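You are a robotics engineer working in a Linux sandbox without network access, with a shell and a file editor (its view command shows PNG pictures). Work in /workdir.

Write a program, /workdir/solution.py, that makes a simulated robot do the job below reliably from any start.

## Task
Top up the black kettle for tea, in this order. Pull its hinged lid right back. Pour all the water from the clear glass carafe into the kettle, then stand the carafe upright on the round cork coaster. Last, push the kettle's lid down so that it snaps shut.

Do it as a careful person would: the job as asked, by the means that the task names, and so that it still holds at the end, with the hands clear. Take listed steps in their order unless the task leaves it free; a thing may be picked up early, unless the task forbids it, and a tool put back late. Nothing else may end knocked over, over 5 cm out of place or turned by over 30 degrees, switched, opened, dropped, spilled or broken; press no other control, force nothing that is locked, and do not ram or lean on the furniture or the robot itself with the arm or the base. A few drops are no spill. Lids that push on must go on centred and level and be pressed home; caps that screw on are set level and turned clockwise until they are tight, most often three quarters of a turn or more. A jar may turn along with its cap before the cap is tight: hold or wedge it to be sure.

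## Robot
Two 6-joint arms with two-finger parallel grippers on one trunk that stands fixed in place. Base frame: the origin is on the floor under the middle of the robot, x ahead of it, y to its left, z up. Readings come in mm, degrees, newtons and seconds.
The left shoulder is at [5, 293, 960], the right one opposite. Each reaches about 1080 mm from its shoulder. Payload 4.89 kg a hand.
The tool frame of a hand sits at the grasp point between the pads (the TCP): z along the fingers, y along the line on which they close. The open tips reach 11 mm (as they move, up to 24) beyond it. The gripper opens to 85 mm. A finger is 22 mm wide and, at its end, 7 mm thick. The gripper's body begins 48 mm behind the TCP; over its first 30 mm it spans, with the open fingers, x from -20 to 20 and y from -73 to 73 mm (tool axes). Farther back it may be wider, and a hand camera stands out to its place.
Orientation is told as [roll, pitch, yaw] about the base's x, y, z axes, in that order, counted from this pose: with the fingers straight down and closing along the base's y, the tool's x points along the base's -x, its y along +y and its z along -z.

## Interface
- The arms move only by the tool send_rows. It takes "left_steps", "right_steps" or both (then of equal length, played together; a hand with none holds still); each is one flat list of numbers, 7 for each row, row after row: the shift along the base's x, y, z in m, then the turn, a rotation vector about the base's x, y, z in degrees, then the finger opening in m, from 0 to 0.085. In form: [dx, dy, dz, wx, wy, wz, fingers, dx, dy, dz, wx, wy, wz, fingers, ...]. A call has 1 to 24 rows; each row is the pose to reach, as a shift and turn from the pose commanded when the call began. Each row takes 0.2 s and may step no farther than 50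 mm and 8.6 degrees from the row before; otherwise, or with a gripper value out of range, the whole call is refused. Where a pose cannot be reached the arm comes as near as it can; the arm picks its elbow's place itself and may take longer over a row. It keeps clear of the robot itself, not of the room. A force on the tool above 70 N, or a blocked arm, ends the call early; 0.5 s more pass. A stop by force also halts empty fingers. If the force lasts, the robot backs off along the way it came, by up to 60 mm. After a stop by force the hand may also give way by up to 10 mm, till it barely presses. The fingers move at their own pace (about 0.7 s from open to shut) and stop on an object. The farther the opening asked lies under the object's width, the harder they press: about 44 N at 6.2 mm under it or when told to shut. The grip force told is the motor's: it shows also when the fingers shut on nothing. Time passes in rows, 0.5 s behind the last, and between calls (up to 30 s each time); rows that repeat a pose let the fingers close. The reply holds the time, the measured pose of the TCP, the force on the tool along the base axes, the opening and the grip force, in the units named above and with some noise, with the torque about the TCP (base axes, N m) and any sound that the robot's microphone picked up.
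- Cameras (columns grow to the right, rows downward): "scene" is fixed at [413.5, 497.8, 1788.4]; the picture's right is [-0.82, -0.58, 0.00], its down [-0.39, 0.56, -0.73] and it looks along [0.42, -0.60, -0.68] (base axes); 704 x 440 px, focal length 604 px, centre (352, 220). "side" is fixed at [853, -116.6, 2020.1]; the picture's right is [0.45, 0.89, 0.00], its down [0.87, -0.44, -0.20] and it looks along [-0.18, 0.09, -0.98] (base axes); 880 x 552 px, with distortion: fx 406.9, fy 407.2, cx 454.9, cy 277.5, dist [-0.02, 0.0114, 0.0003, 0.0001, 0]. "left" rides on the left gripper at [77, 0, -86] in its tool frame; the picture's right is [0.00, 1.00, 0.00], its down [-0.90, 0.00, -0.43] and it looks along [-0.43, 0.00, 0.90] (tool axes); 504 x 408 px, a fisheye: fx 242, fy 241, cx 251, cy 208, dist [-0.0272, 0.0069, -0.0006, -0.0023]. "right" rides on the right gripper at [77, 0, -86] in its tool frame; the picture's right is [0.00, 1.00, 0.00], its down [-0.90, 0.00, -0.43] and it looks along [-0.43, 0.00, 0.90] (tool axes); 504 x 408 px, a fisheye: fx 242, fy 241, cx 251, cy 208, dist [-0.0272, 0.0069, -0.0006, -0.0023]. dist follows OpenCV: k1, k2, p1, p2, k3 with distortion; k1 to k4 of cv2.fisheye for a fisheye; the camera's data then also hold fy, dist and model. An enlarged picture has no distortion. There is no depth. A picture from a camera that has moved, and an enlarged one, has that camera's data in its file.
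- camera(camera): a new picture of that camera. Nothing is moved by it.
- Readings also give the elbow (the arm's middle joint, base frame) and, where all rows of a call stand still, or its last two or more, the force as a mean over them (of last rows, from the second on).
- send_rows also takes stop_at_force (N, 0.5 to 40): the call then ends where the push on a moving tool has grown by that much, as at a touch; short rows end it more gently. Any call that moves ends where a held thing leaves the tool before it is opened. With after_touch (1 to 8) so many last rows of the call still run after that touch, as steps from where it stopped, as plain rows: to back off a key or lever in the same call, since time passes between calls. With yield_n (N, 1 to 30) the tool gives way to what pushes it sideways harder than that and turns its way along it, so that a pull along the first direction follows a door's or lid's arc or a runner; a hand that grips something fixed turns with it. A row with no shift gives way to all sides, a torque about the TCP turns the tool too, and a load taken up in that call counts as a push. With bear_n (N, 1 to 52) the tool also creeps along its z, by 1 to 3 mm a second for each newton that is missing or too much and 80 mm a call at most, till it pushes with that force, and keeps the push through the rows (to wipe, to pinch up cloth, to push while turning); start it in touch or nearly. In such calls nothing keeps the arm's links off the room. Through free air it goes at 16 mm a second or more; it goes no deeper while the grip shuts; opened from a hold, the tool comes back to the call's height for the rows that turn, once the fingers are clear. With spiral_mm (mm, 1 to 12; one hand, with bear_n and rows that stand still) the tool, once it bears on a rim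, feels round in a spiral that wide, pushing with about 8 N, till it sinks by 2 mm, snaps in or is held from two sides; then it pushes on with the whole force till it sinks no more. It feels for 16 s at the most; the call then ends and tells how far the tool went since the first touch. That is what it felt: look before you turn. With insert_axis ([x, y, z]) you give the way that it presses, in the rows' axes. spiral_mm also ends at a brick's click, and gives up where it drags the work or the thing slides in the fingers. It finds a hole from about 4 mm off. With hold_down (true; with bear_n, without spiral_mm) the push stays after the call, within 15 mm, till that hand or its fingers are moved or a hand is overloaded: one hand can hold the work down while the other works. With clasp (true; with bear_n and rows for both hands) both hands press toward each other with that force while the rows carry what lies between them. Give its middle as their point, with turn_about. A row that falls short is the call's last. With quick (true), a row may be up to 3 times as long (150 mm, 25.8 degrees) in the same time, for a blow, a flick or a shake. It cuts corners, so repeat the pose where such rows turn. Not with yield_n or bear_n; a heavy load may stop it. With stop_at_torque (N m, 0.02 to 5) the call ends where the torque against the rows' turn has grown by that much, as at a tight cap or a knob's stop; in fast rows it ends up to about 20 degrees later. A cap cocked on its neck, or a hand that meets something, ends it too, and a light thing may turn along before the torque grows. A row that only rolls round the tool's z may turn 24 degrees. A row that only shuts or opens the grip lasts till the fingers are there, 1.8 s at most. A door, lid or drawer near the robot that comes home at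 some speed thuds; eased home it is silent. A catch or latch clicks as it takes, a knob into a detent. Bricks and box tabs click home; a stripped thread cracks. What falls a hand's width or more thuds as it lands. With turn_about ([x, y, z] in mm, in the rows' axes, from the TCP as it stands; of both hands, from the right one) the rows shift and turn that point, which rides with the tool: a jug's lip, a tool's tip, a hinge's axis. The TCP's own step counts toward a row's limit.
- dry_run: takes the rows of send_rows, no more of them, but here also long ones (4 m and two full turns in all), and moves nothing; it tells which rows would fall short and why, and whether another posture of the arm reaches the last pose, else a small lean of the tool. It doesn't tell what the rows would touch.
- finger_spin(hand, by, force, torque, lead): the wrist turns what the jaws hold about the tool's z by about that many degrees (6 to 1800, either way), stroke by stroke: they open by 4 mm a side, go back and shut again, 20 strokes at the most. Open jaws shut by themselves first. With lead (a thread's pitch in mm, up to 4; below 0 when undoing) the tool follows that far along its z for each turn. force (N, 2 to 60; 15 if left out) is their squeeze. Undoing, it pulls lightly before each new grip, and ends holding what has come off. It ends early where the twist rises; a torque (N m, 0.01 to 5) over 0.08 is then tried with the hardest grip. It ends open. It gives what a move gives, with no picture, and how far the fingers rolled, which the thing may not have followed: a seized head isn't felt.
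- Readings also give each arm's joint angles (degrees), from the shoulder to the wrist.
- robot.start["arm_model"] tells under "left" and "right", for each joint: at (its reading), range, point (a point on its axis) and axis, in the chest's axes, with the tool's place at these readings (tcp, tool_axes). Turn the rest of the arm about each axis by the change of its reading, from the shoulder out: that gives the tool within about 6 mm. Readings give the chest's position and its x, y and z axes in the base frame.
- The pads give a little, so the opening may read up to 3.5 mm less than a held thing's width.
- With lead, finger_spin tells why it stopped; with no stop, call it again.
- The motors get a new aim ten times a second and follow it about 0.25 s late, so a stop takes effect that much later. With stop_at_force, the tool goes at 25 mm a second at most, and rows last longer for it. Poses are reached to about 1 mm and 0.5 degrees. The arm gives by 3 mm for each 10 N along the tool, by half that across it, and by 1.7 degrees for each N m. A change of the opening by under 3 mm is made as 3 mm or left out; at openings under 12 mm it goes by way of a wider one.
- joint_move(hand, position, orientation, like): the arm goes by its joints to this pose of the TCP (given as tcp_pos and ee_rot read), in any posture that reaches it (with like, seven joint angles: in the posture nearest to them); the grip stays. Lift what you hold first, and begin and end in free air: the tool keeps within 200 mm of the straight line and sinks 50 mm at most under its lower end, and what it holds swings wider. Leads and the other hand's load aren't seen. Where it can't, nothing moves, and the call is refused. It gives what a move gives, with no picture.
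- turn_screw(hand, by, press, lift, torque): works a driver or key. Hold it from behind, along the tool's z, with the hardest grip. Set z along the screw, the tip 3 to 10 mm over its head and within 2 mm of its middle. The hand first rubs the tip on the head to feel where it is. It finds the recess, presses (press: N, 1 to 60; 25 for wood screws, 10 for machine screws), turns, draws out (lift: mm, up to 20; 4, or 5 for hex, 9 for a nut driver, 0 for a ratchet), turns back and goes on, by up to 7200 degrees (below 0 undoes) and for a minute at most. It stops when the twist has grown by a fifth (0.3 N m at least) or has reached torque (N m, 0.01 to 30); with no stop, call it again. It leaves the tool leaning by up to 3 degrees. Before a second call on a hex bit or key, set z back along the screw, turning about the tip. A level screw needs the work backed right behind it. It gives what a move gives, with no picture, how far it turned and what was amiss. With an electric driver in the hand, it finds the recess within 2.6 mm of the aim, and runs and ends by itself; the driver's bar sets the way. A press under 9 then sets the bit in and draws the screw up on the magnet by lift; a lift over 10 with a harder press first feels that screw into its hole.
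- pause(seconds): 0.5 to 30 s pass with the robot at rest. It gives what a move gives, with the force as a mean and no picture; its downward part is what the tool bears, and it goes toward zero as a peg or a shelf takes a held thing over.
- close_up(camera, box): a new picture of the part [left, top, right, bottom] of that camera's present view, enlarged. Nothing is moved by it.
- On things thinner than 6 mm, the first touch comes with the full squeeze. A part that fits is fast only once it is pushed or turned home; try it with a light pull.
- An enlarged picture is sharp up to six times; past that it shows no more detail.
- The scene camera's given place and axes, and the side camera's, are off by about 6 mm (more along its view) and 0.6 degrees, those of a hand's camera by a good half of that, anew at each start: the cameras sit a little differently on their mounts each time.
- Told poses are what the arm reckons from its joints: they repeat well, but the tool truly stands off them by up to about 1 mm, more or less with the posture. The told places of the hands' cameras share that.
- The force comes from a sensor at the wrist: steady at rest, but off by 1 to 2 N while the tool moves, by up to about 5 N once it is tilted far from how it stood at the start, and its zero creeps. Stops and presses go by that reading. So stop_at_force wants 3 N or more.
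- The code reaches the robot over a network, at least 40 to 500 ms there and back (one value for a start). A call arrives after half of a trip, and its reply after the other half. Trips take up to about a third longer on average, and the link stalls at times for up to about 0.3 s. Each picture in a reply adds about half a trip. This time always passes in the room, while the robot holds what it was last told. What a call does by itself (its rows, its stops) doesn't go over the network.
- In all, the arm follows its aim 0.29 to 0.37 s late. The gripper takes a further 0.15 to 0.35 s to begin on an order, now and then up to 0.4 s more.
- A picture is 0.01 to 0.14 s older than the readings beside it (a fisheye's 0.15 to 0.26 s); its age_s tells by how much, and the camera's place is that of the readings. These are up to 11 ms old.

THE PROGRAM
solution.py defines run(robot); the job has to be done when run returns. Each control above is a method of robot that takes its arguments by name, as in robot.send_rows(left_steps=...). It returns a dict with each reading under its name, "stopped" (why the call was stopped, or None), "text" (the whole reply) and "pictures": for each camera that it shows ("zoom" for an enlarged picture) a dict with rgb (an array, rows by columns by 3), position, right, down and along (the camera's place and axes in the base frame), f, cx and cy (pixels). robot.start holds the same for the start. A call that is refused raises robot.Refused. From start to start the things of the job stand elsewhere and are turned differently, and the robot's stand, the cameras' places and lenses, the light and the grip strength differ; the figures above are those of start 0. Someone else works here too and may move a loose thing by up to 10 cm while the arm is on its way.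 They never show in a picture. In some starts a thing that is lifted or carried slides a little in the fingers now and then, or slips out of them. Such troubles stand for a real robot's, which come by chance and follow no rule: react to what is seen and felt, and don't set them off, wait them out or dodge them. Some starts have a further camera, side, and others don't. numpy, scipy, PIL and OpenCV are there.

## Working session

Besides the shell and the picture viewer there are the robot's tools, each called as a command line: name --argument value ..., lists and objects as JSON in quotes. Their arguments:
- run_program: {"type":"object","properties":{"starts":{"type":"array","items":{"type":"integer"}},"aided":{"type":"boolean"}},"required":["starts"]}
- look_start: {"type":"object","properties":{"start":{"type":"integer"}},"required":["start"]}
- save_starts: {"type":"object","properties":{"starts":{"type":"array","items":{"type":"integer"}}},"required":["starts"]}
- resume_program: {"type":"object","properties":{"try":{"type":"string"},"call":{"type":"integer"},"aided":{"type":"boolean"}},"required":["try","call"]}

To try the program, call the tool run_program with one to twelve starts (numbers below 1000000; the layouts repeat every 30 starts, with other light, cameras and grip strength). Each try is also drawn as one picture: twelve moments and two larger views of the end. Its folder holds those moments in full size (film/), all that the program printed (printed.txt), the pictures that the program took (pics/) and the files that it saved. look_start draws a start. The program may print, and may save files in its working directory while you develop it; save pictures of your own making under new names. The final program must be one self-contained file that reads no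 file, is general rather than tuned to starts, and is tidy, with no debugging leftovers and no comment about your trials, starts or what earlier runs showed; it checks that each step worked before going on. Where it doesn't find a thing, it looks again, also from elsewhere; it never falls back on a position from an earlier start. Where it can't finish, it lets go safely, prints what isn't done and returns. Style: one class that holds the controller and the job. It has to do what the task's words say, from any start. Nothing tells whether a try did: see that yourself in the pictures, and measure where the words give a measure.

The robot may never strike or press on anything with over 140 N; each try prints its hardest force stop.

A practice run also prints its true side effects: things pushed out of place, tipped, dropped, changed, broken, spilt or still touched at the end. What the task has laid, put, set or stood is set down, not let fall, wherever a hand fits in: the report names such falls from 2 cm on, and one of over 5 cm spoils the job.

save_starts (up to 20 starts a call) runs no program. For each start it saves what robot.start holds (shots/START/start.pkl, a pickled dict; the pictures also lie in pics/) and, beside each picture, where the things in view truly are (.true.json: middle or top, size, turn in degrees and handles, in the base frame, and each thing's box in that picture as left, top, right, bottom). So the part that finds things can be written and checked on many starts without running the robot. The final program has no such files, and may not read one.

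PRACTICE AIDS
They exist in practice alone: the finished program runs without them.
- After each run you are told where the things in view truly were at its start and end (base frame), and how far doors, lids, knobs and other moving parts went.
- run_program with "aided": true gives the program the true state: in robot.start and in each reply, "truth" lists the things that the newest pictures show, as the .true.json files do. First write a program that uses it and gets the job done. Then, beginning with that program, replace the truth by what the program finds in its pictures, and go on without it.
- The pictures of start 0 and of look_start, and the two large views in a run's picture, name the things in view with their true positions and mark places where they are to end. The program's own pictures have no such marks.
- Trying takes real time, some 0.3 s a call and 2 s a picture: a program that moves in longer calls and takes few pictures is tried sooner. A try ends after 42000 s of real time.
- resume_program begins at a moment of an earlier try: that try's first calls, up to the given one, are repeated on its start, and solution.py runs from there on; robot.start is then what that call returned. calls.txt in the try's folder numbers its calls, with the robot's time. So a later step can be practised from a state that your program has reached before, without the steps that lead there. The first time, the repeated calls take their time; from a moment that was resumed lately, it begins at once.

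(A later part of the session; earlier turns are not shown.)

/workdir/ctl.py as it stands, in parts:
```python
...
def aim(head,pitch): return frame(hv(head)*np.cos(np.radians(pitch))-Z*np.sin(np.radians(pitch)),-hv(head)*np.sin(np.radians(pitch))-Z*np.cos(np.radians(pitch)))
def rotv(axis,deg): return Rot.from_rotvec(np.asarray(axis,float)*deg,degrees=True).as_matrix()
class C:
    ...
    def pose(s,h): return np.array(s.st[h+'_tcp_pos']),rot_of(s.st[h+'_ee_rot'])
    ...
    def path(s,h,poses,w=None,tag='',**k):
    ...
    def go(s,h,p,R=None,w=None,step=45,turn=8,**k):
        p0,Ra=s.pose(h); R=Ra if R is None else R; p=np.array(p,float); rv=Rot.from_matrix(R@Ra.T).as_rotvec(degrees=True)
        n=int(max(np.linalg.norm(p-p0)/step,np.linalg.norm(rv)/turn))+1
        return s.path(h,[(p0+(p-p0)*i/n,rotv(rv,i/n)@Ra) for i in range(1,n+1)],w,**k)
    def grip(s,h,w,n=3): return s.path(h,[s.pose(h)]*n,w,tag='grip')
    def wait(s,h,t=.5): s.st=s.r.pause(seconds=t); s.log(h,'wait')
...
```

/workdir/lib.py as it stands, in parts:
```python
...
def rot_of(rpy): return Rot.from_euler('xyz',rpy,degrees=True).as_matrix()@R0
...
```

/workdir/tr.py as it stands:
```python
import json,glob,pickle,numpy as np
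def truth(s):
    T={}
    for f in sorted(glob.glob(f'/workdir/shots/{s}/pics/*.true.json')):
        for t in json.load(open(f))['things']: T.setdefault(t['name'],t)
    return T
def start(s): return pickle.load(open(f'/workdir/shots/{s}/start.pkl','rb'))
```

View /workdir/view/a.png

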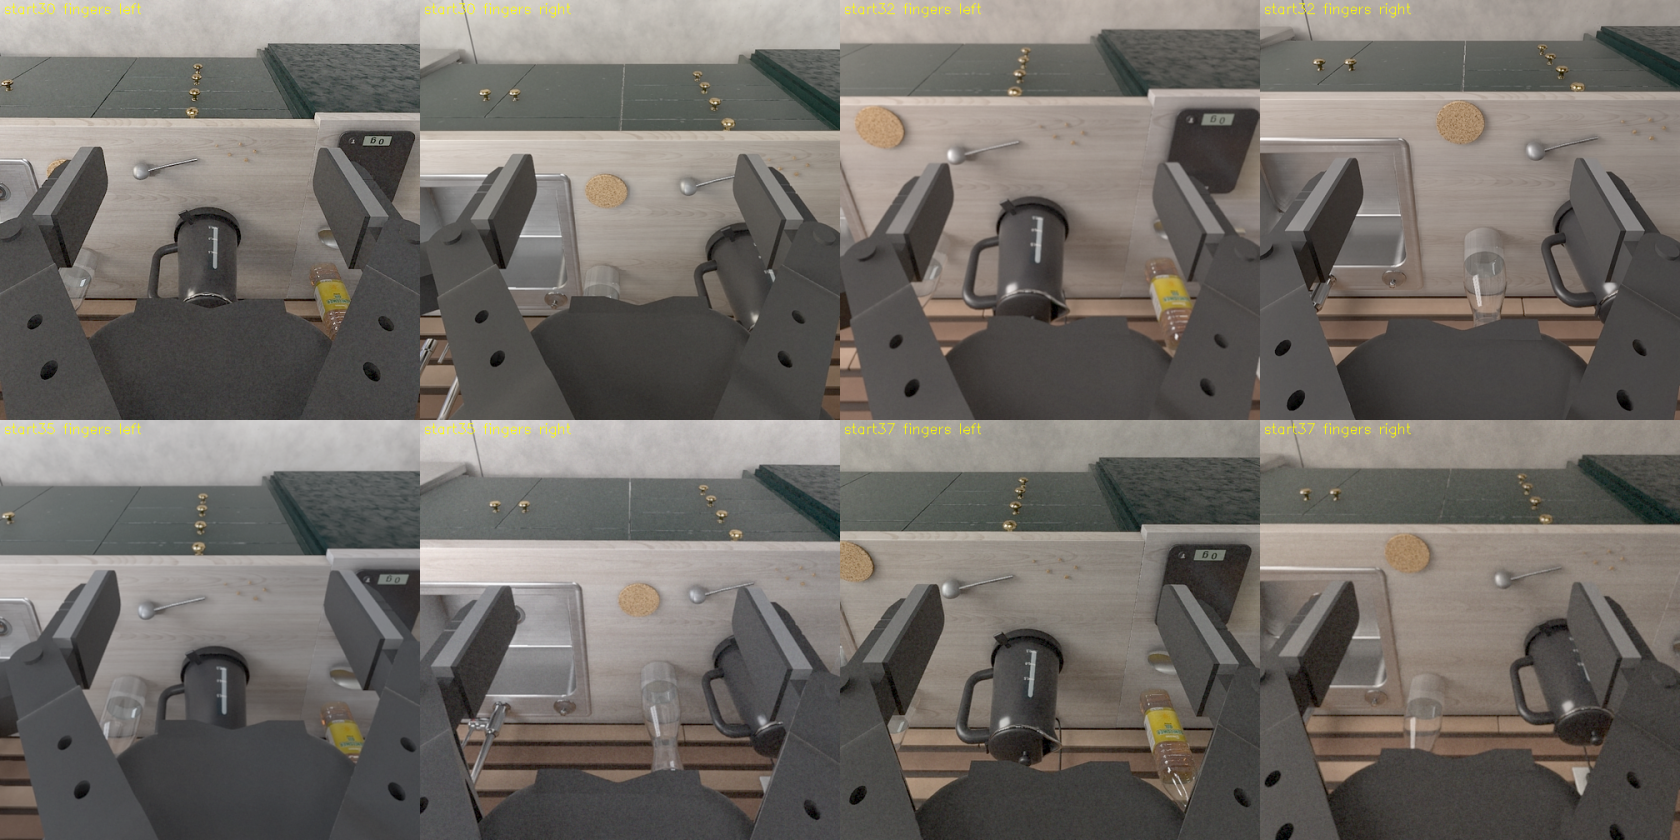

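View /workdir/view/b.png

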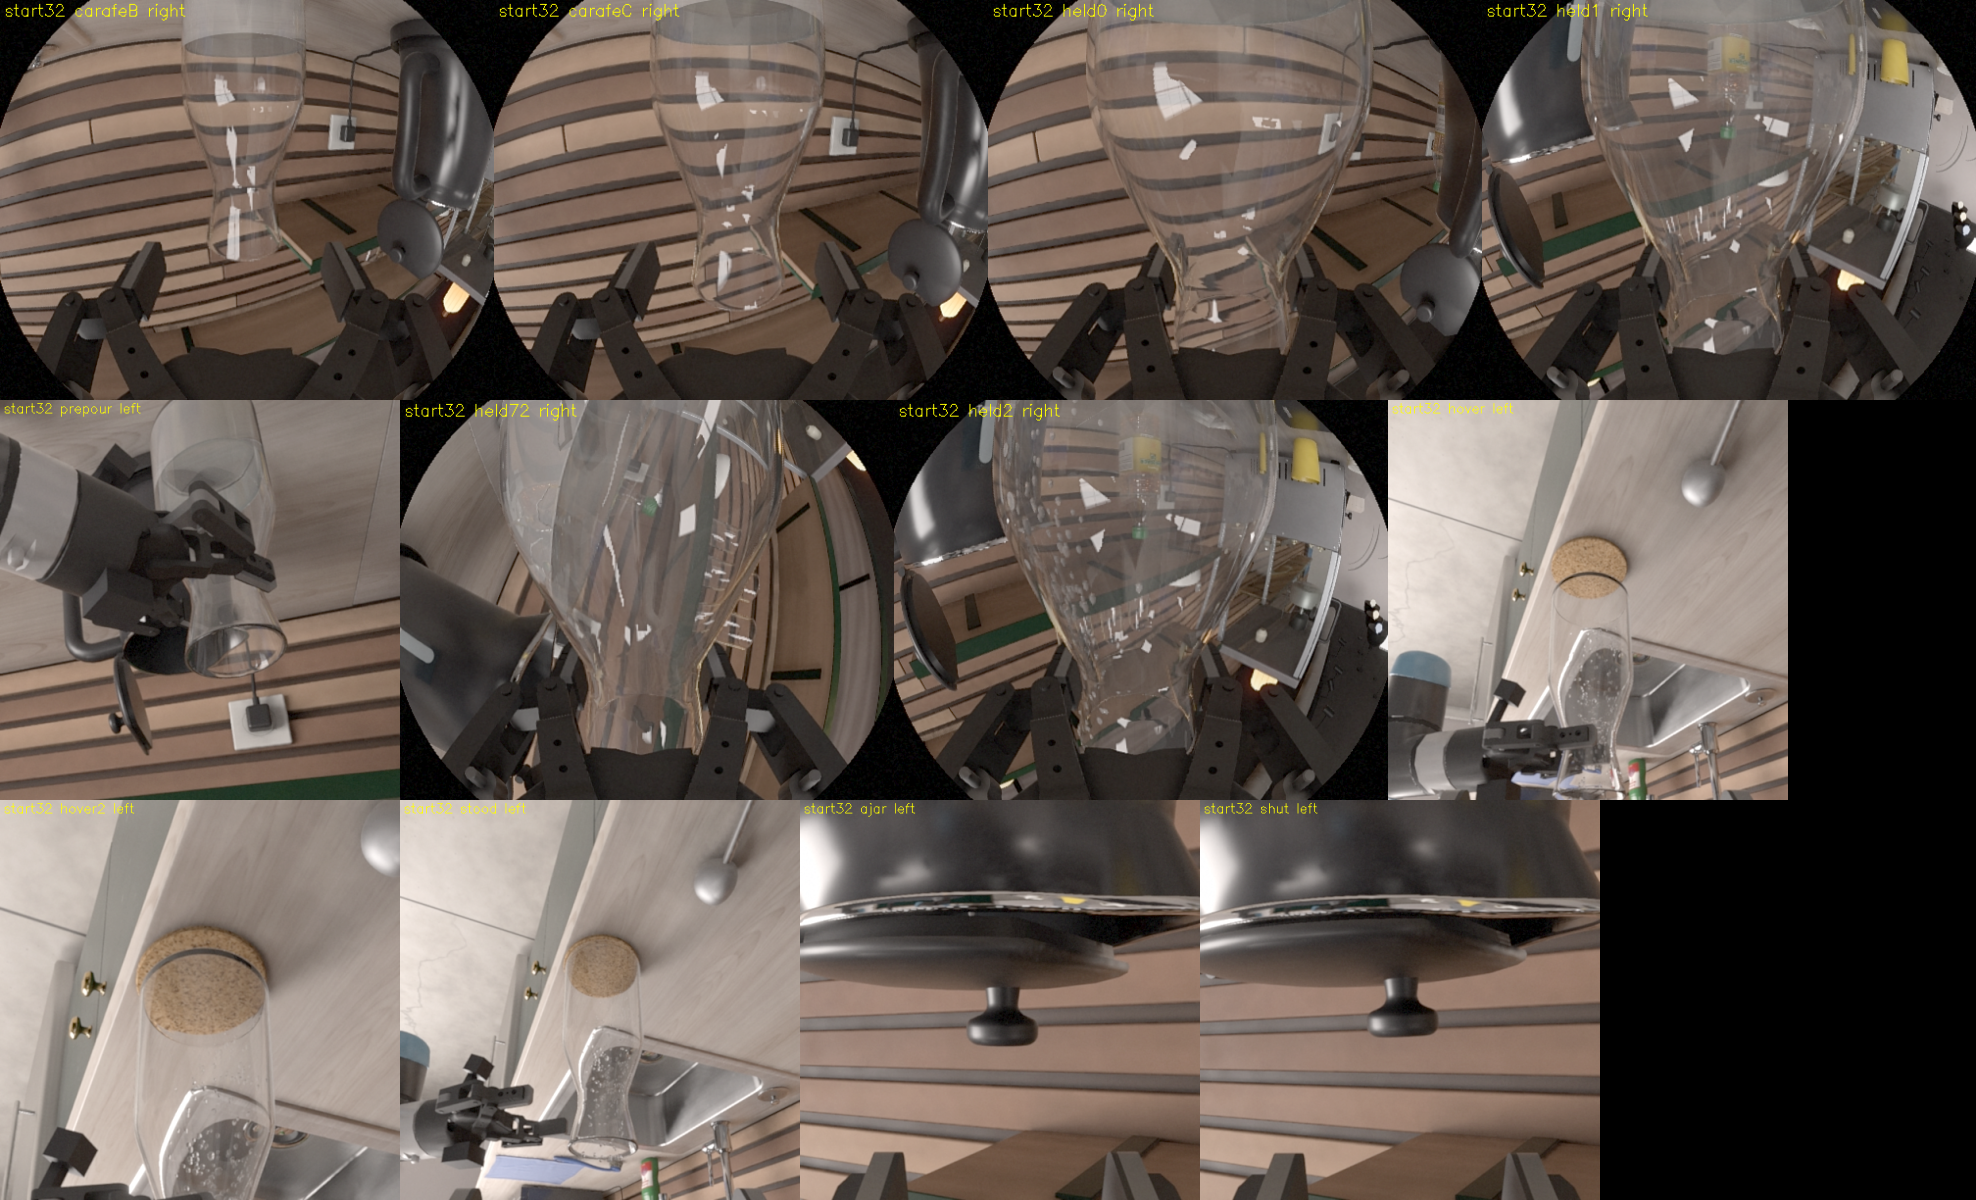

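```bash
cd /workdir && python3 -c "
from lib import *
from tr import *
np.set_printoptions(precision=3,suppress=True,linewidth=200)
for s in range(20):
    st=start(s)
    for h in ('left','right'):
        p=st['pictures'][h];R=rot_of(st[h+'_ee_rot']);o=np.array(st[h+'_tcp_pos'])
        print(s,h,(R.T@(np.array(p['position'])-o)).round(1),R.T@p['along'],R.T@p['right'],p['rgb'].shape[:2],p['f'],p.get('fy'),p['cx'],p['cy'],p.get('model'),o) if h=='left' or s<3 else None
"
```

```text
0 left [ 77.5  -0.2 -86.9] [-0.43  -0.001  0.903] [0.    1.    0.001] (408, 504) 242.0 241.0 251.0 208.0 fisheye [ 360.5  143.8 1338. ]
0 right [ 76.8  -0.1 -85.7] [-0.43  -0.001  0.903] [0.001 1.    0.002] (408, 504) 242.0 241.0 251.0 208.0 fisheye [ 343.4 -179.3 1347.9]
1 left [ 77.6   0.  -86.9] [-0.431  0.001  0.902] [ 0.001  1.    -0.001] (408, 504) 242.0 241.0 251.0 208.0 fisheye [ 372.3  108.9 1344.4]
1 right [ 76.8  -0.5 -85.7] [-0.431  0.001  0.902] [ 0.001  1.    -0.001] (408, 504) 242.0 241.0 251.0 208.0 fisheye [ 338.9 -188.  1305.6]
2 left [ 77.8  -0.1 -86.9] [-0.43   0.002  0.903] [ 0.001  1.    -0.001] (408, 504) 242.0 241.0 251.0 208.0 fisheye [ 359.5  146.1 1364.6]
2 right [ 77.2  -0.1 -85.7] [-0.431  0.001  0.903] [ 0.001  1.    -0.001] (408, 504) 242.0 241.0 251.0 208.0 fisheye [ 369.4 -119.  1306.3]
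3 left [ 77.8  -0.4 -87. ] [-0.432  0.     0.902] [0.001 1.    0.   ] (408, 504) 242.0 241.0 251.0 208.0 fisheye [ 360.2  144.5 1306.2]
4 left [ 76.2  -0.2 -84. ] [-0.431 -0.     0.902] [-0.  1.  0.] (408, 504) 242.0 241.0 251.0 208.0 fisheye [ 356.1  153.6 1368. ]
5 left [ 77.6  -0.2 -86.9] [-0.432 -0.001  0.902] [-0.     1.     0.001] (408, 504) 242.0 241.0 251.0 208.0 fisheye [ 358.1  149.6 1305.7]
6 left [ 77.5  -0.2 -86.8] [-0.431  0.001  0.902] [ 0.     1.    -0.001] (408, 504) 242.0 241.0 251.0 208.0 fisheye [ 346.8  174.5 1351.8]
7 left [ 77.4  -0.5 -86.8] [-0.43  -0.     0.903] [0.001 1.    0.001] (408, 504) 242.0 241.0 251.0 208.0 fisheye [ 376.4   96.  1342.7]
8 left [ 76.7  -0.1 -85.3] [-0.432 -0.     0.902] [-0.002  1.    -0.001] (408, 504) 242.0 241.0 251.0 208.0 fisheye [ 349.5  169.1 1347.3]
9 left [ 77.5  -0.6 -86.8] [-0.431 -0.001  0.902] [0.    1.    0.001] (408, 504) 242.0 241.0 251.0 208.0 fisheye [ 265.6  529.4 1326.3]
10 left [ 77.5  -0.5 -87.2] [-0.431  0.     0.903] [-0.001  1.    -0.001] (408, 504) 242.0 241.0 251.0 208.0 fisheye [ 368.1  122.6 1305.6]
11 left [ 77.7   0.  -86.9] [-0.43  -0.001  0.903] [-0.     1.     0.001] (408, 504) 242.0 241.0 251.0 208.0 fisheye [ 350.4  166.6 1306.1]
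12 left [ 77.5  -0.1 -87.1] [-0.43   0.002  0.903] [-0.001  1.    -0.002] (408, 504) 242.0 241.0 251.0 208.0 fisheye [ 361.4  141.1 1366.4]
13 left [ 79.8  -0.2 -85.7] [-0.431  0.     0.902] [0.001 1.    0.   ] (408, 504) 242.0 241.0 251.0 208.0 fisheye [ 336.3  647.  1306.2]
14 left [ 77.4  -0.2 -87.3] [-0.429  0.001  0.903] [-0.     1.    -0.001] (408, 504) 242.0 241.0 251.0 208.0 fisheye [ 367.   127.2 1306.2]
15 left [ 77.3  -0.6 -87. ] [-0.431  0.001  0.902] [ 0.001  1.    -0.001] (408, 504) 242.0 241.0 251.0 208.0 fisheye [ 341.4  183.9 1325.7]
16 left [ 77.3  -0.2 -87.3] [-0.429 -0.001  0.903] [-0.002  1.     0.   ] (408, 504) 242.0 241.0 251.0 208.0 fisheye [ 363.7  134.5 1363.7]
17 left [ 77.4  -0.3 -87.1] [-0.43   0.     0.903] [-0.001  1.    -0.001] (408, 504) 242.0 241.0 251.0 208.0 fisheye [ 362.8  137.6 1305.5]
18 left [ 77.4  -0.5 -87.2] [-0.43  -0.002  0.903] [0.    1.    0.002] (408, 504) 242.0 241.0 251.0 208.0 fisheye [ 360.3  144.8 1340.1]
19 left [ 77.5  -0.5 -87.1] [-0.43  -0.     0.903] [-0.  1.  0.] (408, 504) 242.0 241.0 251.0 208.0 fisheye [ 364.8  132.9 1306. ]
```

```bash
cd /workdir && cat > hold.py <<'E'
def hand_balls(w):
    B=[(0,0,-70,32),(-44,0,-95,19),(-44,0,-113,19),(84,9,-101,21),(84,-9,-101,21),(55,0,-112,14)]+[(0,0,z,39) for z in range(-125,-270,-28)]
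    for s in (-1,1): B+=[(0,s*(w/2+17),-32,17),(0,s*(w/3+33),-54,18),(0,s*(w/5+43),-75,19)]
    return np.array(B,float)
def arm(side,p,R,w):
    z=R[:,2];base=np.array([60,420*side,960.]);W=p-242*z-base
    phi=np.arctan2(W[1],W[0])+side*np.arcsin(134/np.hypot(*W[:2]))
    n=np.array([-np.sin(phi),np.cos(phi),0]);e=np.array([np.cos(phi),np.sin(phi),0])
    u=np.cross(z,n);s=np.linalg.norm(u);u/=s
    w1=W-100*u;a,h=w1@e,w1[2];d=np.hypot(a,h)
    if d>806 or s<0.4: return None
    ang=np.arctan2(h,a)+np.arccos((425**2+d*d-392**2)/(2*425*d))
    el=425*(e*np.cos(ang)+Z*np.sin(ang));j=a*e+h*Z
    P=[w1+t*u for t in (-20,20,60)]+[w1+side*n*t for t in (45,90,155)]+[j+(el-j)*t for t in np.linspace(0,1,9)]
    H=hand_balls(w)
    return np.vstack([np.c_[H[:,:3]@R.T+p,H[:,3]],np.c_[np.array(P)+base,np.full(len(P),41)]])
def round_gap(B,c,prof):
    h,r=np.array(prof,float).T;hs=np.arange(h[0],h[-1]+1,5);rs=np.interp(hs,h,r)
    rho=np.hypot(B[:,0]-c[0],B[:,1]-c[1])
    return (np.hypot(np.maximum(rho[:,None]-rs,0),B[:,2:3]-845-hs).min(1)-B[:,3]).min()
CAR=[(0,48.5),(112,48.5),(188,26.5),(205,26.5),(250,36)];KET=[(0,88),(22,88),(23,78),(212,61),(225,35)]
def gap(A,B): return (np.linalg.norm(A[:,None,:3]-B[None,:,:3],axis=2)-A[:,3:4]-B[:,3]).min()
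def plan_hold(K,Cf,which):
    K=np.array([K[0],K[1],0.]);best=[]
    RL=aim(-30,18);L=arm(1,K+[0,13,1083]-12*RL[:,2]-4.5*RL[:,0],RL,50)
    for name,pt,tan in (('top',(0,-86,1041),(0,1,0)),('corner',(0,-110,1033),(0,.707,.707)),('vert',(0,-120,1000),(0,0,1))):
        if name not in which: continue
        for hd in range(0,71,10):
          for pi in range(15,76,10):
            z=aim(hd,pi)[:,2]
            if abs(z@tan)>0.75: continue
            for f in (1,-1):
              y=np.cross(z,tan)*f;y/=np.linalg.norm(y);R=np.column_stack([np.cross(y,z),y,z])
              g=[]
              for back in (6,60,120):
                A=arm(-1,K+pt-back*z,R,45)
                if A is None: break
                g.append((round_gap(A,Cf,CAR),round_gap(A,K,KET)+10,gap(A,L),(A[:,2]-A[:,3]).min()-845))
              else:
                g=np.min(g,0);best.append((min(g.min(),32)-10*abs(z@tan)-4*(f<0),name,hd,pi,f,g.round(),K+pt-6*z,R))
    b=max(best,key=lambda b:b[0]);print(b[:6]);return b[6],b[7]
E
cat > exp1.py <<'E'
def run(robot):
    c=C(robot);T={t['name']:t for t in robot.start['truth']}
    def tr(tag):
        for t in c.st.get('truth',[]): T[t['name']]=t
        print('   ',tag,T['kettle']['centre'],T['kettle']['yaw'],T['kettle']['tilt'],T['carafe']['centre'])
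    def home(h):
        R=aim(-20,50) if h=='left' else aim(12,50)
        c.go(h,np.array([350,200 if h=='left' else -220,1380])-R@[77,0,-86],R,w=85)
    import io,contextlib
    with contextlib.redirect_stdout(io.StringIO()):
        home('left');home('right')
    robot.camera(camera='left')
    piv=np.array(T['kettle lid']['pivot']);K=piv+[0,62,0]
    p,R=plan_hold(K,T['carafe']['centre'],('corner',))
    with contextlib.redirect_stdout(io.StringIO()):
        c.go('right',p-R[:,2]*120+Z*60,R,w=45);c.go('right',p-R[:,2]*60,R)
        c.go('right',p,R,step=15)
    tr('pre');c.grip('right',0);tr('gripped')
    knob=np.array(T['kettle lid']['handles'][0]); piv=np.array(T['kettle lid']['pivot'])
    RL=aim(-30,18)
    q=knob+RL[:,2]*(-12)-RL[:,0]*4.5
    with contextlib.redirect_stdout(io.StringIO()):
        c.go('left',q-RL[:,2]*60+Z*15,RL,w=50)
        c.go('left',q,RL,step=15)
    c.grip('left',10)
    pk,Rk=c.pose('left')
    def at(a): Q=rotv([1,0,0],a); return piv+Q@(pk-piv),Q@Rk
    for a in (2,3,4,5,6,7,8,10,12):
        with contextlib.redirect_stdout(io.StringIO()): c.path('left',[at(a-.5),at(a)],tag=str(a))
        for t in c.st.get('truth',[]): T[t['name']]=t
        print(a,c.st['left_contact_force'],c.st['right_contact_force'],T['kettle lid']['now'],T['kettle']['centre'],T['kettle']['tilt'],c.st.get('heard',''),c.st['stopped'] or '')
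        if T['kettle lid']['now']>a-1.5 and a>4: break
    with contextlib.redirect_stdout(io.StringIO()):
        c.grip('right',45);c.go('right',p-R[:,2]*60,R,step=15)
    tr('released')
E
cat ctl.py hold.py exp1.py > solution.py
```

```text
(no output)
```

run_program --starts '[30,35,37]' --aided true

```text
start 30: the program ran to its end; ended at 40 s after 20 calls; force stops 0; side effects: kettle lid is still touched; picture: runs/007_start30/film.png
truly, at the start (base frame, mm): kettle lid middle [951.0, 135.0, 1060.0], turned to -0.0 degrees (shut 0.0, open 82.0); carafe middle [1060.0, -228.0, 970.0], turned 68.0 degrees; kettle middle [950.0, 107.0, 959.0], turned -90.0 degrees; coaster middle [760.0, -207.0, 848.0], turned 62.0 degrees
truly, at the end (base frame, mm): kettle lid middle [954.0, 135.0, 1073.0], turned to 13.4 degrees (shut 0.0, open 82.0); carafe middle [1060.0, -228.0, 970.0], turned 68.0 degrees; kettle middle [953.0, 109.0, 959.0], turned -92.0 degrees; coaster middle [760.0, -207.0, 848.0], turned 62.0 degrees; kettle switch middle [855.0, 89.0, 883.0], turned to 0.0 degrees (shut 0.0, open 14.0); espresso cup middle [1150.0, 170.0, 1238.0], turned -160.0 degrees; kettle base middle [950.0, 138.0, 856.0], turned -90.0 degrees; filled tea infuser middle [723.0, 37.0, 865.0], turned 100.0 degrees; tall glass middle [1150.0, 310.0, 1285.0], turned 0.0 degrees; kettle base plug middle [1238.0, 220.0, 1030.0], turned -90.0 degrees; kettle base cord middle [1171.0, 198.0, 883.0]; top sink counter drawer middle [874.0, 97.0, 722.0], slid to 0.0 (shut 0.0, open 485.0); tall glass middle [1150.0, 410.0, 1285.0], turned 0.0 degrees; lid middle [1110.0, 480.0, 1112.0], turned -90.0 degrees; sunflower oil bottle middle [1110.0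, 480.0, 981.0], turned -90.0 degrees; tall glass middle [1150.0, 510.0, 1285.0], turned 0.0 degrees
truly, parts that move: kettle lid turns from 0 (shut) to 82 (open) degrees: -0 at the start, -0 to 14.1 on the way, 13.4 at the end; kettle switch turns from 0 (shut) to 14 (open) degrees: 0 at the start, 0 to 0 on the way, 0 at the end; top sink counter drawer slides from 0 (shut) to 485 (open) mm: 0 at the start, 0 to 0 on the way, 0 at the end
(np.float64(31.784113083332187), 'corner', 30, 25, 1, array([182.,  48.,  61., 144.]))
    pre [950.0, 107.0, 959.0] -90.0 0 [1060.0, -228.0, 970.0]
grip 16.0 r  [945.0, 24.8, 1035.0] F [0.59, -3.82, -3.79] M [-0.08, -0.37, 0.77] w 27.6 26.4 [-0.0]
    gripped [951.0, 107.0, 959.0] -91.0 0 [1060.0, -228.0, 970.0]
grip 23.8 l  [944.0, 157.7, 1091.4] F [1.56, 0.95, 2.32] M [-0.05, 0.24, 0.2] w 23.4 27.0 [0.0]
2 [1.5, 2.1, -0.6] [-0.3, -6.5, -3.9] 0.1 [953.0, 107.0, 959.0] 0  
3 [2.3, 1.9, -4.7] [-0.5, -6.9, -3.8] 0.1 [953.0, 107.0, 959.0] 1  
4 [1.2, 0.8, -8.1] [0.9, -6.2, -3.9] 0.1 [954.0, 109.0, 961.0] 2  
5 [0.6, 0.2, -13.7] [1.1, -4.8, -3.0] 0.1 [955.0, 111.0, 965.0] 3  
6 [-0.5, -1.5, -14.7] [2.3, -3.6, -1.7] 0.2 [954.0, 112.0, 965.0] 4  
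7 [-2.6, -1.4, -13.2] [3.9, -3.5, -3.2] 0.2 [955.0, 112.0, 965.0] 4  
8 [-2.7, -1.0, -14.1] [4.3, -3.3, -3.0] 0.2 [955.0, 112.0, 965.0] 4  
10 [1.6, -4.6, -2.2] [1.0, -0.9, -3.8] 14.1 [953.0, 109.0, 959.0] 0  
    released [953.0, 109.0, 959.0] -92.0 0 [1060.0, -228.0, 970.0]

start 35: the program ran to its end; ended at 39 s after 19 calls; force stops 0; side effects: kettle lid is still touched; picture: runs/007_start35/film.png
truly, at the start (base frame, mm): kettle lid middle [951.0, 185.0, 1060.0], turned to -0.0 degrees (shut 0.0, open 82.0); carafe middle [1014.0, -46.0, 970.0], turned 174.0 degrees; kettle middle [950.0, 157.0, 959.0], turned -90.0 degrees; coaster middle [761.0, -104.0, 848.0], turned 88.0 degrees
truly, at the end (base frame, mm): kettle lid middle [952.0, 186.0, 1070.0], turned to 10.6 degrees (shut 0.0, open 82.0); carafe middle [1014.0, -46.0, 970.0], turned 174.0 degrees; kettle middle [951.0, 159.0, 959.0], turned -91.0 degrees; coaster middle [761.0, -104.0, 848.0], turned 88.0 degrees; kettle switch middle [854.0, 136.0, 883.0], turned to 0.0 degrees (shut 0.0, open 14.0); kettle base middle [950.0, 188.0, 856.0], turned -90.0 degrees; espresso cup middle [1150.0, 220.0, 1238.0], turned -160.0 degrees; filled tea infuser middle [723.0, 87.0, 865.0], turned 100.0 degrees; kettle base plug middle [1238.0, 270.0, 1030.0], turned -90.0 degrees; tall glass middle [1150.0, 360.0, 1285.0], turned 0.0 degrees; kettle base cord middle [1171.0, 248.0, 883.0]; top sink counter drawer middle [874.0, 147.0, 722.0], slid to 0.0 (shut 0.0, open 485.0); lid middle [1110.0, 530.0, 1112.0], turned -90.0 degrees; tall glass middle [1150.0, 460.0, 1285.0], turned 0.0 degrees; sunflower oil bottle middle [1110.0, 530.0, 981.0], turned -90.0 degrees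; tall glass middle [1150.0, 560.0, 1285.0], turned 0.0 degrees
truly, parts that move: kettle lid turns from 0 (shut) to 82 (open) degrees: -0 at the start, -0 to 11.3 on the way, 10.6 at the end; kettle switch turns from 0 (shut) to 14 (open) degrees: 0 at the start, 0 to 0 on the way, 0 at the end; top sink counter drawer slides from 0 (shut) to 485 (open) mm: 0 at the start, 0 to 0 on the way, 0 at the end
(np.float64(31.784113083332187), 'corner', 30, 25, 1, array([ 54.,  48.,  61., 143.]))
    pre [950.0, 157.0, 959.0] -90.0 0 [1014.0, -46.0, 970.0]
grip 15.8 r  [945.2, 74.9, 1034.9] F [-1.52, -0.27, 1.84] M [-0.52, 0.15, 0.25] w 28.0 28.9 [-0.0]
    gripped [951.0, 157.0, 959.0] -90.0 0 [1014.0, -46.0, 970.0]
grip 23.7 l  [943.1, 206.5, 1090.7] F [0.42, 3.45, 0.14] M [-0.19, -0.01, -0.05] w 23.5 29.0 [0.0]
2 [1.8, 3.4, -4.5] [-4.0, -2.5, 1.9] 0.1 [951.0, 156.0, 959.0] 0  
3 [0.8, 2.1, -9.2] [-2.6, -0.3, 1.9] 0.1 [952.0, 160.0, 960.0] 2  
4 [0.9, 3.4, -10.7] [-2.0, -1.6, 1.6] 0.1 [952.0, 160.0, 962.0] 3  
5 [0.8, 2.6, -12.5] [-1.4, -0.6, 1.8] 0.1 [953.0, 161.0, 963.0] 3  
6 [0.0, 1.5, -12.5] [-1.0, 0.3, 1.8] 0.2 [954.0, 162.0, 963.0] 4  
7 [-0.3, 1.7, -13.5] [-1.1, -0.3, 2.0] 0.2 [954.0, 162.0, 964.0] 4  
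8 [0.0, 0.9, -0.2] [-3.4, 1.6, 1.6] 11.3 [951.0, 159.0, 959.0] 0  
    released [951.0, 159.0, 959.0] -91.0 0 [1014.0, -46.0, 970.0]

start 37: the program ran to its end; ended at 29 s after 17 calls; force stops 0; side effects: kettle lid is still touched; picture: runs/007_start37/film.png
truly, at the start (base frame, mm): kettle lid middle [901.0, 85.0, 1060.0], turned to -0.0 degrees (shut 0.0, open 82.0); carafe middle [1055.0, -263.0, 970.0], turned 65.0 degrees; kettle middle [900.0, 57.0, 959.0], turned -90.0 degrees; coaster middle [623.0, -284.0, 848.0], turned 49.0 degrees
truly, at the end (base frame, mm): kettle lid middle [905.0, 87.0, 1070.0], turned to 9.9 degrees (shut 0.0, open 82.0); carafe middle [1055.0, -263.0, 970.0], turned 65.0 degrees; kettle middle [903.0, 60.0, 959.0], turned -93.0 degrees; coaster middle [623.0, -284.0, 848.0], turned 49.0 degrees; kettle switch middle [805.0, 41.0, 883.0], turned to 0.0 degrees (shut 0.0, open 14.0); espresso cup middle [1100.0, 120.0, 1238.0], turned -160.0 degrees; kettle base middle [900.0, 88.0, 856.0], turned -90.0 degrees; filled tea infuser middle [673.0, -13.0, 865.0], turned 100.0 degrees; kettle base plug middle [1188.0, 170.0, 1030.0], turned -90.0 degrees; tall glass middle [1100.0, 260.0, 1285.0], turned 0.0 degrees; kettle base cord middle [1121.0, 148.0, 883.0]; top sink counter drawer middle [824.0, 47.0, 722.0], slid to 0.0 (shut 0.0, open 485.0); tall glass middle [1100.0, 360.0, 1285.0], turned 0.0 degrees; lid middle [1060.0, 430.0, 1112.0], turned -90.0 degrees; sunflower oil bottle middle [1060.0, 430.0, 981.0], turned -90.0 degrees; tall glass middle [1100.0, 460.0, 1285.0], turned 0.0 degrees
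truly, parts that move: kettle lid turns from 0 (shut) to 82 (open) degrees: -0 at the start, -0 to 10.2 on the way, 9.9 at the end; kettle switch turns from 0 (shut) to 14 (open) degrees: 0 at the start, 0 to 0 on the way, 0 at the end; top sink counter drawer slides from 0 (shut) to 485 (open) mm: 0 at the start, 0 to 0 on the way, 0 at the end
(np.float64(31.784113083332187), 'corner', 30, 25, 1, array([201.,  48.,  61., 144.]))
    pre [900.0, 57.0, 959.0] -90.0 0 [1055.0, -263.0, 970.0]
grip 13.2 r  [894.2, -24.3, 1035.1] F [0.89, 3.03, -0.93] M [-0.27, -0.02, 0.17] w 26.8 38.3 [-0.0]
    gripped [903.0, 59.0, 959.0] -93.0 0 [1055.0, -263.0, 970.0]
grip 20.0 l  [897.0, 107.6, 1092.6] F [3.49, 2.8, 1.76] M [0.04, 0.31, -0.2] w 23.5 38.5 [0.0]
2 [4.3, 3.9, -1.0] [-0.2, 0.8, -0.9] 0.1 [904.0, 58.0, 959.0] 1  
3 [4.7, 1.8, -10.5] [2.0, 2.6, -1.0] 0.1 [906.0, 61.0, 960.0] 2  
4 [5.2, 2.2, -11.7] [1.6, 2.4, -1.0] 0.2 [905.0, 61.0, 962.0] 3  
5 [4.3, 1.7, -13.0] [1.9, 3.0, -0.4] 0.2 [906.0, 62.0, 963.0] 3  
6 [3.3, -1.6, -4.3] [2.9, 6.0, -0.6] 10.2 [903.0, 60.0, 959.0] 0  
    released [903.0, 59.0, 959.0] -93.0 0 [1055.0, -263.0, 970.0]
```

```bash
cd /workdir && python3 - <<'E'
s=open('exp1.py').read()
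s=s.replace("('corner',)","('top',)")
s=s.replace("tr('gripped')","""tr('gripped')
    c.go('right',c.pose('right')[0]-Z*12,step=.7,stop_at_force=22);tr('pressed');c.wait('right');tr('pressed')""")
s=s.replace("for a in (2,3,4,5,6,7,8,10,12):","for a in (1.5,2,2.5,3,3.5,4,4.5,5,6,7,8,10,12):")
s=s.replace("at(a-.5)","at(a)").replace(">a-1.5 and a>4",">2")
s=s.replace("c.grip('right',45);","c.go('right',p);c.grip('right',45);")
open('exp1.py','w').write(s)
E
cat ctl.py hold.py exp1.py > solution.py
```

```text
(no output)
```

run_program --starts '[30,35,37]' --aided true

```text
start 30: the program ran to its end; ended at 52 s after 25 calls; force stops 0; side effects: kettle lid is still touched; picture: runs/008_start30/film.png
truly, at the start (base frame, mm): kettle lid middle [951.0, 135.0, 1060.0], turned to -0.0 degrees (shut 0.0, open 82.0); carafe middle [1060.0, -228.0, 970.0], turned 68.0 degrees; kettle middle [950.0, 107.0, 959.0], turned -90.0 degrees; coaster middle [760.0, -207.0, 848.0], turned 62.0 degrees
truly, at the end (base frame, mm): kettle lid middle [951.0, 139.0, 1071.0], turned to 10.8 degrees (shut 0.0, open 82.0); carafe middle [1060.0, -228.0, 970.0], turned 68.0 degrees; kettle middle [950.0, 112.0, 959.0], turned -90.0 degrees; coaster middle [760.0, -207.0, 848.0], turned 62.0 degrees; kettle switch middle [853.0, 89.0, 883.0], turned to 0.0 degrees (shut 0.0, open 14.0); kettle base middle [950.0, 138.0, 856.0], turned -90.0 degrees; espresso cup middle [1150.0, 170.0, 1238.0], turned -160.0 degrees; filled tea infuser middle [723.0, 37.0, 865.0], turned 100.0 degrees; tall glass middle [1150.0, 310.0, 1285.0], turned 0.0 degrees; kettle base plug middle [1238.0, 220.0, 1030.0], turned -90.0 degrees; kettle base cord middle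 [1171.0, 198.0, 883.0]; top sink counter drawer middle [874.0, 97.0, 722.0], slid to 0.0 (shut 0.0, open 485.0); tall glass middle [1150.0, 410.0, 1285.0], turned 0.0 degrees; lid middle [1110.0, 480.0, 1112.0], turned -90.0 degrees; sunflower oil bottle middle [1110.0, 480.0, 981.0], turned -90.0 degrees; tall glass middle [1150.0, 510.0, 1285.0], turned 0.0 degrees
truly, parts that move: kettle lid turns from 0 (shut) to 82 (open) degrees: -0 at the start, -0 to 10.8 on the way, 10.8 at the end; kettle switch turns from 0 (shut) to 14 (open) degrees: 0 at the start, 0 to 0 on the way, 0 at the end; top sink counter drawer slides from 0 (shut) to 485 (open) mm: 0 at the start, 0 to 0 on the way, 0 at the end
(np.float64(27.17037086855466), 'top', 30, 15, 1, array([207.,  41.,  41., 103.]))
    pre [950.0, 107.0, 959.0] -90.0 0 [1060.0, -228.0, 970.0]
grip 15.5 r  [945.7, 48.4, 1041.7] F [1.75, -4.4, -4.69] M [0.3, -0.42, 0.63] w 25.5 26.4 [-0.0]
    gripped [951.0, 107.0, 959.0] -90.0 0 [1060.0, -228.0, 970.0]
 20.2 r  [945.5, 48.1, 1041.3] F [5.3, -3.9, 9.6] M [0.27, -0.42, 0.64] w 25.5 26.7 [-0.0]
    pressed [951.0, 107.0, 959.0] -90.0 0 [1060.0, -228.0, 970.0]
wait 21.6 r  [945.4, 48.1, 1041.3] F [5.55, -3.93, 9.63] M [0.27, -0.37, 0.6] w 25.5 26.6 [-0.0]
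    pressed [951.0, 107.0, 959.0] -90.0 0 [1060.0, -228.0, 970.0]
grip 29.5 l  [942.4, 156.4, 1091.6] F [0.07, -0.99, 1.64] M [-0.05, 0.2, 0.15] w 23.4 26.1 [0.0]
1.5 [-1.1, 0.1, -1.7] [2.9, -6.1, 8.2] 0.1 [951.0, 106.0, 959.0] 0  
2 [-1.5, 0.9, -5.9] [2.3, -8.4, 8.5] 0.1 [951.0, 106.0, 959.0] 0  
2.5 [-1.1, -0.9, -14.6] [3.0, -7.2, 8.8] 0.2 [951.0, 107.0, 960.0] 1  
3 [-1.6, -3.2, -14.0] [3.5, -4.0, 7.7] 0.2 [950.0, 110.0, 961.0] 3  
3.5 [-1.4, -4.8, -14.5] [3.9, -2.3, 7.8] 0.2 [950.0, 111.0, 961.0] 3  
4 [-0.8, -4.1, -13.3] [3.4, -2.5, 7.3] 0.2 [950.0, 111.0, 961.0] 3  
4.5 [-0.5, -4.0, -13.4] [3.6, -2.6, 7.3] 0.2 [950.0, 112.0, 961.0] 3  
5 [-1.1, -3.6, -13.9] [4.5, -2.9, 7.1] 0.2 [950.0, 112.0, 961.0] 3  
6 [-1.2, -3.6, -15.6] [3.5, -3.6, 7.2] 0.2 [951.0, 112.0, 961.0] 4  
7 [-0.2, -5.0, -2.7] [3.1, 2.4, 7.2] 8.5 [950.0, 114.0, 961.0] 3  
    released [950.0, 112.0, 959.0] -90.0 0 [1060.0, -228.0, 970.0]

start 35: the program ran to its end; ended at 42 s after 19 calls; force stops 0; side effects: kettle lid is still touched; picture: runs/008_start35/film.png
truly, at the start (base frame, mm): kettle lid middle [951.0, 185.0, 1060.0], turned to -0.0 degrees (shut 0.0, open 82.0); carafe middle [1014.0, -46.0, 970.0], turned 174.0 degrees; kettle middle [950.0, 157.0, 959.0], turned -90.0 degrees; coaster middle [761.0, -104.0, 848.0], turned 88.0 degrees
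truly, at the end (base frame, mm): kettle lid middle [951.0, 188.0, 1066.0], turned to 6.4 degrees (shut 0.0, open 82.0); carafe middle [1014.0, -46.0, 970.0], turned 174.0 degrees; kettle middle [950.0, 160.0, 959.0], turned -91.0 degrees; coaster middle [761.0, -104.0, 848.0], turned 88.0 degrees; kettle switch middle [854.0, 137.0, 883.0], turned to 0.0 degrees (shut 0.0, open 14.0); kettle base middle [950.0, 188.0, 857.0], turned -90.0 degrees; filled tea infuser middle [723.0, 87.0, 865.0], turned 100.0 degrees; espresso cup middle [1150.0, 220.0, 1238.0], turned -160.0 degrees; kettle base plug middle [1238.0, 270.0, 1030.0], turned -90.0 degrees; tall glass middle [1150.0, 360.0, 1285.0], turned 0.0 degrees; kettle base cord middle [1171.0, 248.0, 883.0]; top sink counter drawer middle [874.0, 147.0, 722.0], slid to 0.0 (shut 0.0, open 485.0); lid middle [1110.0, 530.0, 1112.0], turned -90.0 degrees; tall glass middle [1150.0, 460.0, 1285.0], turned 0.0 degrees; sunflower oil bottle middle [1110.0, 530.0, 981.0], turned -90.0 degrees; tall glass middle [1150.0, 560.0, 1285.0], turned 0.0 degrees
truly, parts that move: kettle lid turns from 0 (shut) to 82 (open) degrees: -0 at the start, -0 to 6.8 on the way, 6.4 at the end; kettle switch turns from 0 (shut) to 14 (open) degrees: 0 at the start, 0 to 0 on the way, 0 at the end; top sink counter drawer slides from 0 (shut) to 485 (open) mm: 0 at the start, 0 to 0 on the way, 0 at the end
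(np.float64(27.17037086855466), 'top', 30, 15, 1, array([ 92.,  41.,  41., 103.]))
    pre [950.0, 157.0, 959.0] -90.0 0 [1014.0, -46.0, 970.0]
grip 15.0 r  [945.4, 98.4, 1041.5] F [-1.24, -0.43, 1.78] M [-0.27, 0.18, 0.04] w 25.2 28.9 [-0.0]
    gripped [950.0, 157.0, 959.0] -90.0 0 [1014.0, -46.0, 970.0]
 19.7 r  [945.0, 97.9, 1041.3] F [2.5, 0.5, 18.3] M [-0.28, 0.44, -0.08] w 25.2 28.8 [-0.0]
    pressed [951.0, 156.0, 959.0] -90.0 0 [1014.0, -46.0, 970.0]
wait 21.1 r  [945.0, 97.9, 1041.3] F [2.38, 0.36, 18.14] M [-0.25, 0.38, -0.1] w 25.2 27.9 [-0.0]
    pressed [951.0, 156.0, 959.0] -91.0 0 [1014.0, -46.0, 970.0]
grip 29.2 l  [942.5, 205.0, 1091.8] F [-0.45, 2.39, 0.1] M [-0.15, -0.1, -0.02] w 23.5 29.0 [0.0]
1.5 [-0.5, 2.8, -3.6] [-1.9, -2.2, 17.3] 0.1 [951.0, 156.0, 959.0] 0  
2 [-1.4, 2.5, -9.5] [-1.9, -3.5, 17.7] 0.1 [951.0, 155.0, 959.0] 0  
2.5 [-2.0, 0.6, -16.5] [-0.6, -2.1, 17.4] 0.2 [951.0, 156.0, 959.0] 1  
3 [-1.4, -0.3, -4.6] [1.0, 4.2, 16.6] 6.8 [950.0, 159.0, 959.0] 1  
    released [950.0, 160.0, 959.0] -91.0 0 [1014.0, -46.0, 970.0]

start 37: the program ran to its end; ended at 34 s after 18 calls; force stops 0; side effects: kettle lid is still touched; picture: runs/008_start37/film.png
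truly, at the start (base frame, mm): kettle lid middle [901.0, 85.0, 1060.0], turned to -0.0 degrees (shut 0.0, open 82.0); carafe middle [1055.0, -263.0, 970.0], turned 65.0 degrees; kettle middle [900.0, 57.0, 959.0], turned -90.0 degrees; coaster middle [623.0, -284.0, 848.0], turned 49.0 degrees
truly, at the end (base frame, mm): kettle lid middle [902.0, 86.0, 1065.0], turned to 5.5 degrees (shut 0.0, open 82.0); carafe middle [1055.0, -263.0, 970.0], turned 65.0 degrees; kettle middle [901.0, 58.0, 959.0], turned -91.0 degrees; coaster middle [623.0, -284.0, 848.0], turned 49.0 degrees; kettle switch middle [804.0, 37.0, 883.0], turned to 0.0 degrees (shut 0.0, open 14.0); kettle base middle [900.0, 88.0, 856.0], turned -90.0 degrees; espresso cup middle [1100.0, 120.0, 1238.0], turned -160.0 degrees; kettle base plug middle [1188.0, 170.0, 1030.0], turned -90.0 degrees; filled tea infuser middle [673.0, -13.0, 865.0], turned 100.0 degrees; tall glass middle [1100.0, 260.0, 1285.0], turned 0.0 degrees; kettle base cord middle [1121.0, 148.0, 883.0]; biscuit crumb middle [660.0, 180.0, 847.0], turned -150.0 degrees; biscuit crumb middle [645.0, 140.0, 847.0], turned 70.0 degrees; lid middle [1060.0, 430.0, 1112.0], turned -90.0 degrees; tall glass middle [1100.0, 360.0, 1285.0], turned 0.0 degrees; biscuit crumb middle [635.0, 199.0, 847.0], turned -80.0 degrees
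truly, parts that move: kettle lid turns from 0 (shut) to 82 (open) degrees: -0 at the start, -0 to 6.7 on the way, 5.5 at the end; kettle switch turns from 0 (shut) to 14 (open) degrees: 0 at the start, 0 to 0 on the way, 0 at the end; top sink counter drawer slides from 0 (shut) to 485 (open) mm: 0 at the start, 0 to 0 on the way, 0 at the end
(np.float64(28.762556290329353), 'top', 50, 65, 1, array([207.,  42.,  34., 202.]))
    pre [900.0, 57.0, 959.0] -90.0 0 [1055.0, -263.0, 970.0]
grip 13.0 r  [898.1, 0.6, 1045.8] F [0.68, 0.68, 0.41] M [-0.18, 0.65, 0.29] w 23.5 38.3 [-0.0]
    gripped [900.0, 56.0, 959.0] -91.0 0 [1055.0, -263.0, 970.0]
 17.4 r  [898.2, 0.3, 1045.7] F [1.3, 2.5, 17.5] M [0.08, 0.25, -0.03] w 23.5 38.6 [-0.0]
    pressed [901.0, 56.0, 959.0] -91.0 0 [1055.0, -263.0, 970.0]
wait 18.5 r  [898.2, 0.2, 1045.7] F [0.18, 2.04, 17.91] M [-0.34, 0.22, 0.08] w 23.5 38.3 [-0.0]
    pressed [901.0, 56.0, 959.0] -91.0 0 [1055.0, -263.0, 970.0]
grip 25.4 l  [894.0, 105.2, 1091.0] F [4.19, 1.95, 1.61] M [0.09, 0.41, -0.41] w 23.5 38.5 [0.0]
1.5 [4.7, 2.5, -2.7] [-0.2, -1.1, 17.3] 0.1 [901.0, 56.0, 959.0] 0  
2 [2.3, 0.4, -10.1] [0.0, -1.6, 17.9] 0.2 [901.0, 55.0, 959.0] 0  
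2.5 [1.7, -2.0, -6.0] [1.5, 6.1, 17.1] 6.6 [901.0, 58.0, 959.0] 0  
    released [901.0, 58.0, 959.0] -91.0 0 [1055.0, -263.0, 970.0]
```

```bash
cd /workdir && cat > t9.py <<'E'
from ctl import *
exec(open('hold.py').read())
from tr import truth
import sys
def search(K,Cf,lh):
    best=[]
    RL=aim(lh,18);L=arm(1,K+[0,13,1083]-12*RL[:,2]-4.5*RL[:,0],RL,50)
    pt=np.array([0,-90,1041]);tan=np.array([0,1.,0])
    for hd in range(0,91,15):
      for pi in range(20,91,10):
        z=aim(hd,pi)[:,2]
        if abs(z@tan)>0.6: continue
        for f in (1,-1):
          y=np.cross(z,tan)*f;y/=np.linalg.norm(y);R=np.column_stack([np.cross(y,z),y,z])
          g=[]
          for back in (6,60,120):
            A=arm(-1,K+pt-back*z,R,45)
            if A is None: break
            g.append((round_gap(A,Cf,CAR),round_gap(A,K,KET)+10,gap(A,L)))
          else:
            g=np.min(g,0);best.append((int(g.min()),hd,pi,f,*g.astype(int).tolist()))
    best.sort(reverse=True)
    return best
for s in range(20):
    T=truth(s);K=np.array(T['kettle']['centre'])+[0,31,0];K[2]=0;Cf=T['carafe']['centre']
    b=search(K,Cf,-30)
    print(s,K[:2],np.subtract(Cf[:2],K[:2]),b[0],[x for x in b if x[2]>=50][:1])
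E
python3 t9.py
```

```text
0 [950. 138.] [ 110. -366.] (51, 45, 40, -1, 141, 51, 72) [(50, 45, 50, -1, 144, 50, 63)]
1 [900.  88.] [ 162. -254.] (52, 60, 50, 1, 131, 52, 59) [(52, 60, 50, 1, 131, 52, 59)]
2 [850. 138.] [  65. -262.] (52, 60, 50, 1, 62, 52, 59) [(52, 60, 50, 1, 62, 52, 59)]
3 [850.  88.] [  11. -347.] (52, 60, 50, 1, 96, 52, 59) [(52, 60, 50, 1, 96, 52, 59)]
4 [850.  88.] [ -14. -336.] (52, 60, 50, 1, 79, 52, 59) [(52, 60, 50, 1, 79, 52, 59)]
5 [950. 188.] [  64. -234.] (47, 30, 40, -1, 51, 47, 52) []
6 [950. 138.] [  84. -342.] (51, 45, 40, -1, 106, 51, 72) [(50, 45, 50, -1, 109, 50, 63)]
7 [900.  88.] [ 155. -351.] (52, 60, 50, 1, 188, 52, 59) [(52, 60, 50, 1, 188, 52, 59)]
8 [900. 138.] [-115. -211.] (37, 60, 60, 1, 37, 48, 49) [(37, 60, 60, 1, 37, 48, 49)]
9 [900.  88.] [ 100. -247.] (52, 60, 50, 1, 83, 52, 59) [(52, 60, 50, 1, 83, 52, 59)]
10 [900.  88.] [  83. -270.] (52, 60, 50, 1, 81, 52, 59) [(52, 60, 50, 1, 81, 52, 59)]
11 [950. 138.] [ -97. -246.] (31, 45, 50, 1, 31, 50, 38) [(31, 45, 50, 1, 31, 50, 38)]
12 [900. 138.] [  26. -248.] (38, 45, 50, 1, 40, 50, 38) [(38, 45, 50, 1, 40, 50, 38)]
13 [950. 188.] [ -32. -259.] (35, 30, 20, 1, 35, 45, 38) []
14 [950. 138.] [-227. -310.] (39, 45, 50, -1, 39, 50, 63) [(39, 45, 50, -1, 39, 50, 63)]
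15 [900. 188.] [  85. -296.] (52, 60, 50, 1, 99, 52, 59) [(52, 60, 50, 1, 99, 52, 59)]
16 [850.  88.] [ -24. -252.] (40, 60, 70, 1, 42, 44, 40) [(40, 60, 70, 1, 42, 44, 40)]
17 [900.  88.] [ -97. -254.] (48, 60, 60, 1, 54, 48, 49) [(48, 60, 60, 1, 54, 48, 49)]
18 [900.  88.] [ -75. -334.] (52, 60, 50, 1, 54, 52, 59) [(52, 60, 50, 1, 54, 52, 59)]
19 [950. 138.] [  66. -266.] (47, 30, 40, -1, 64, 47, 52) [(46, 30, 50, -1, 63, 46, 47)]
```

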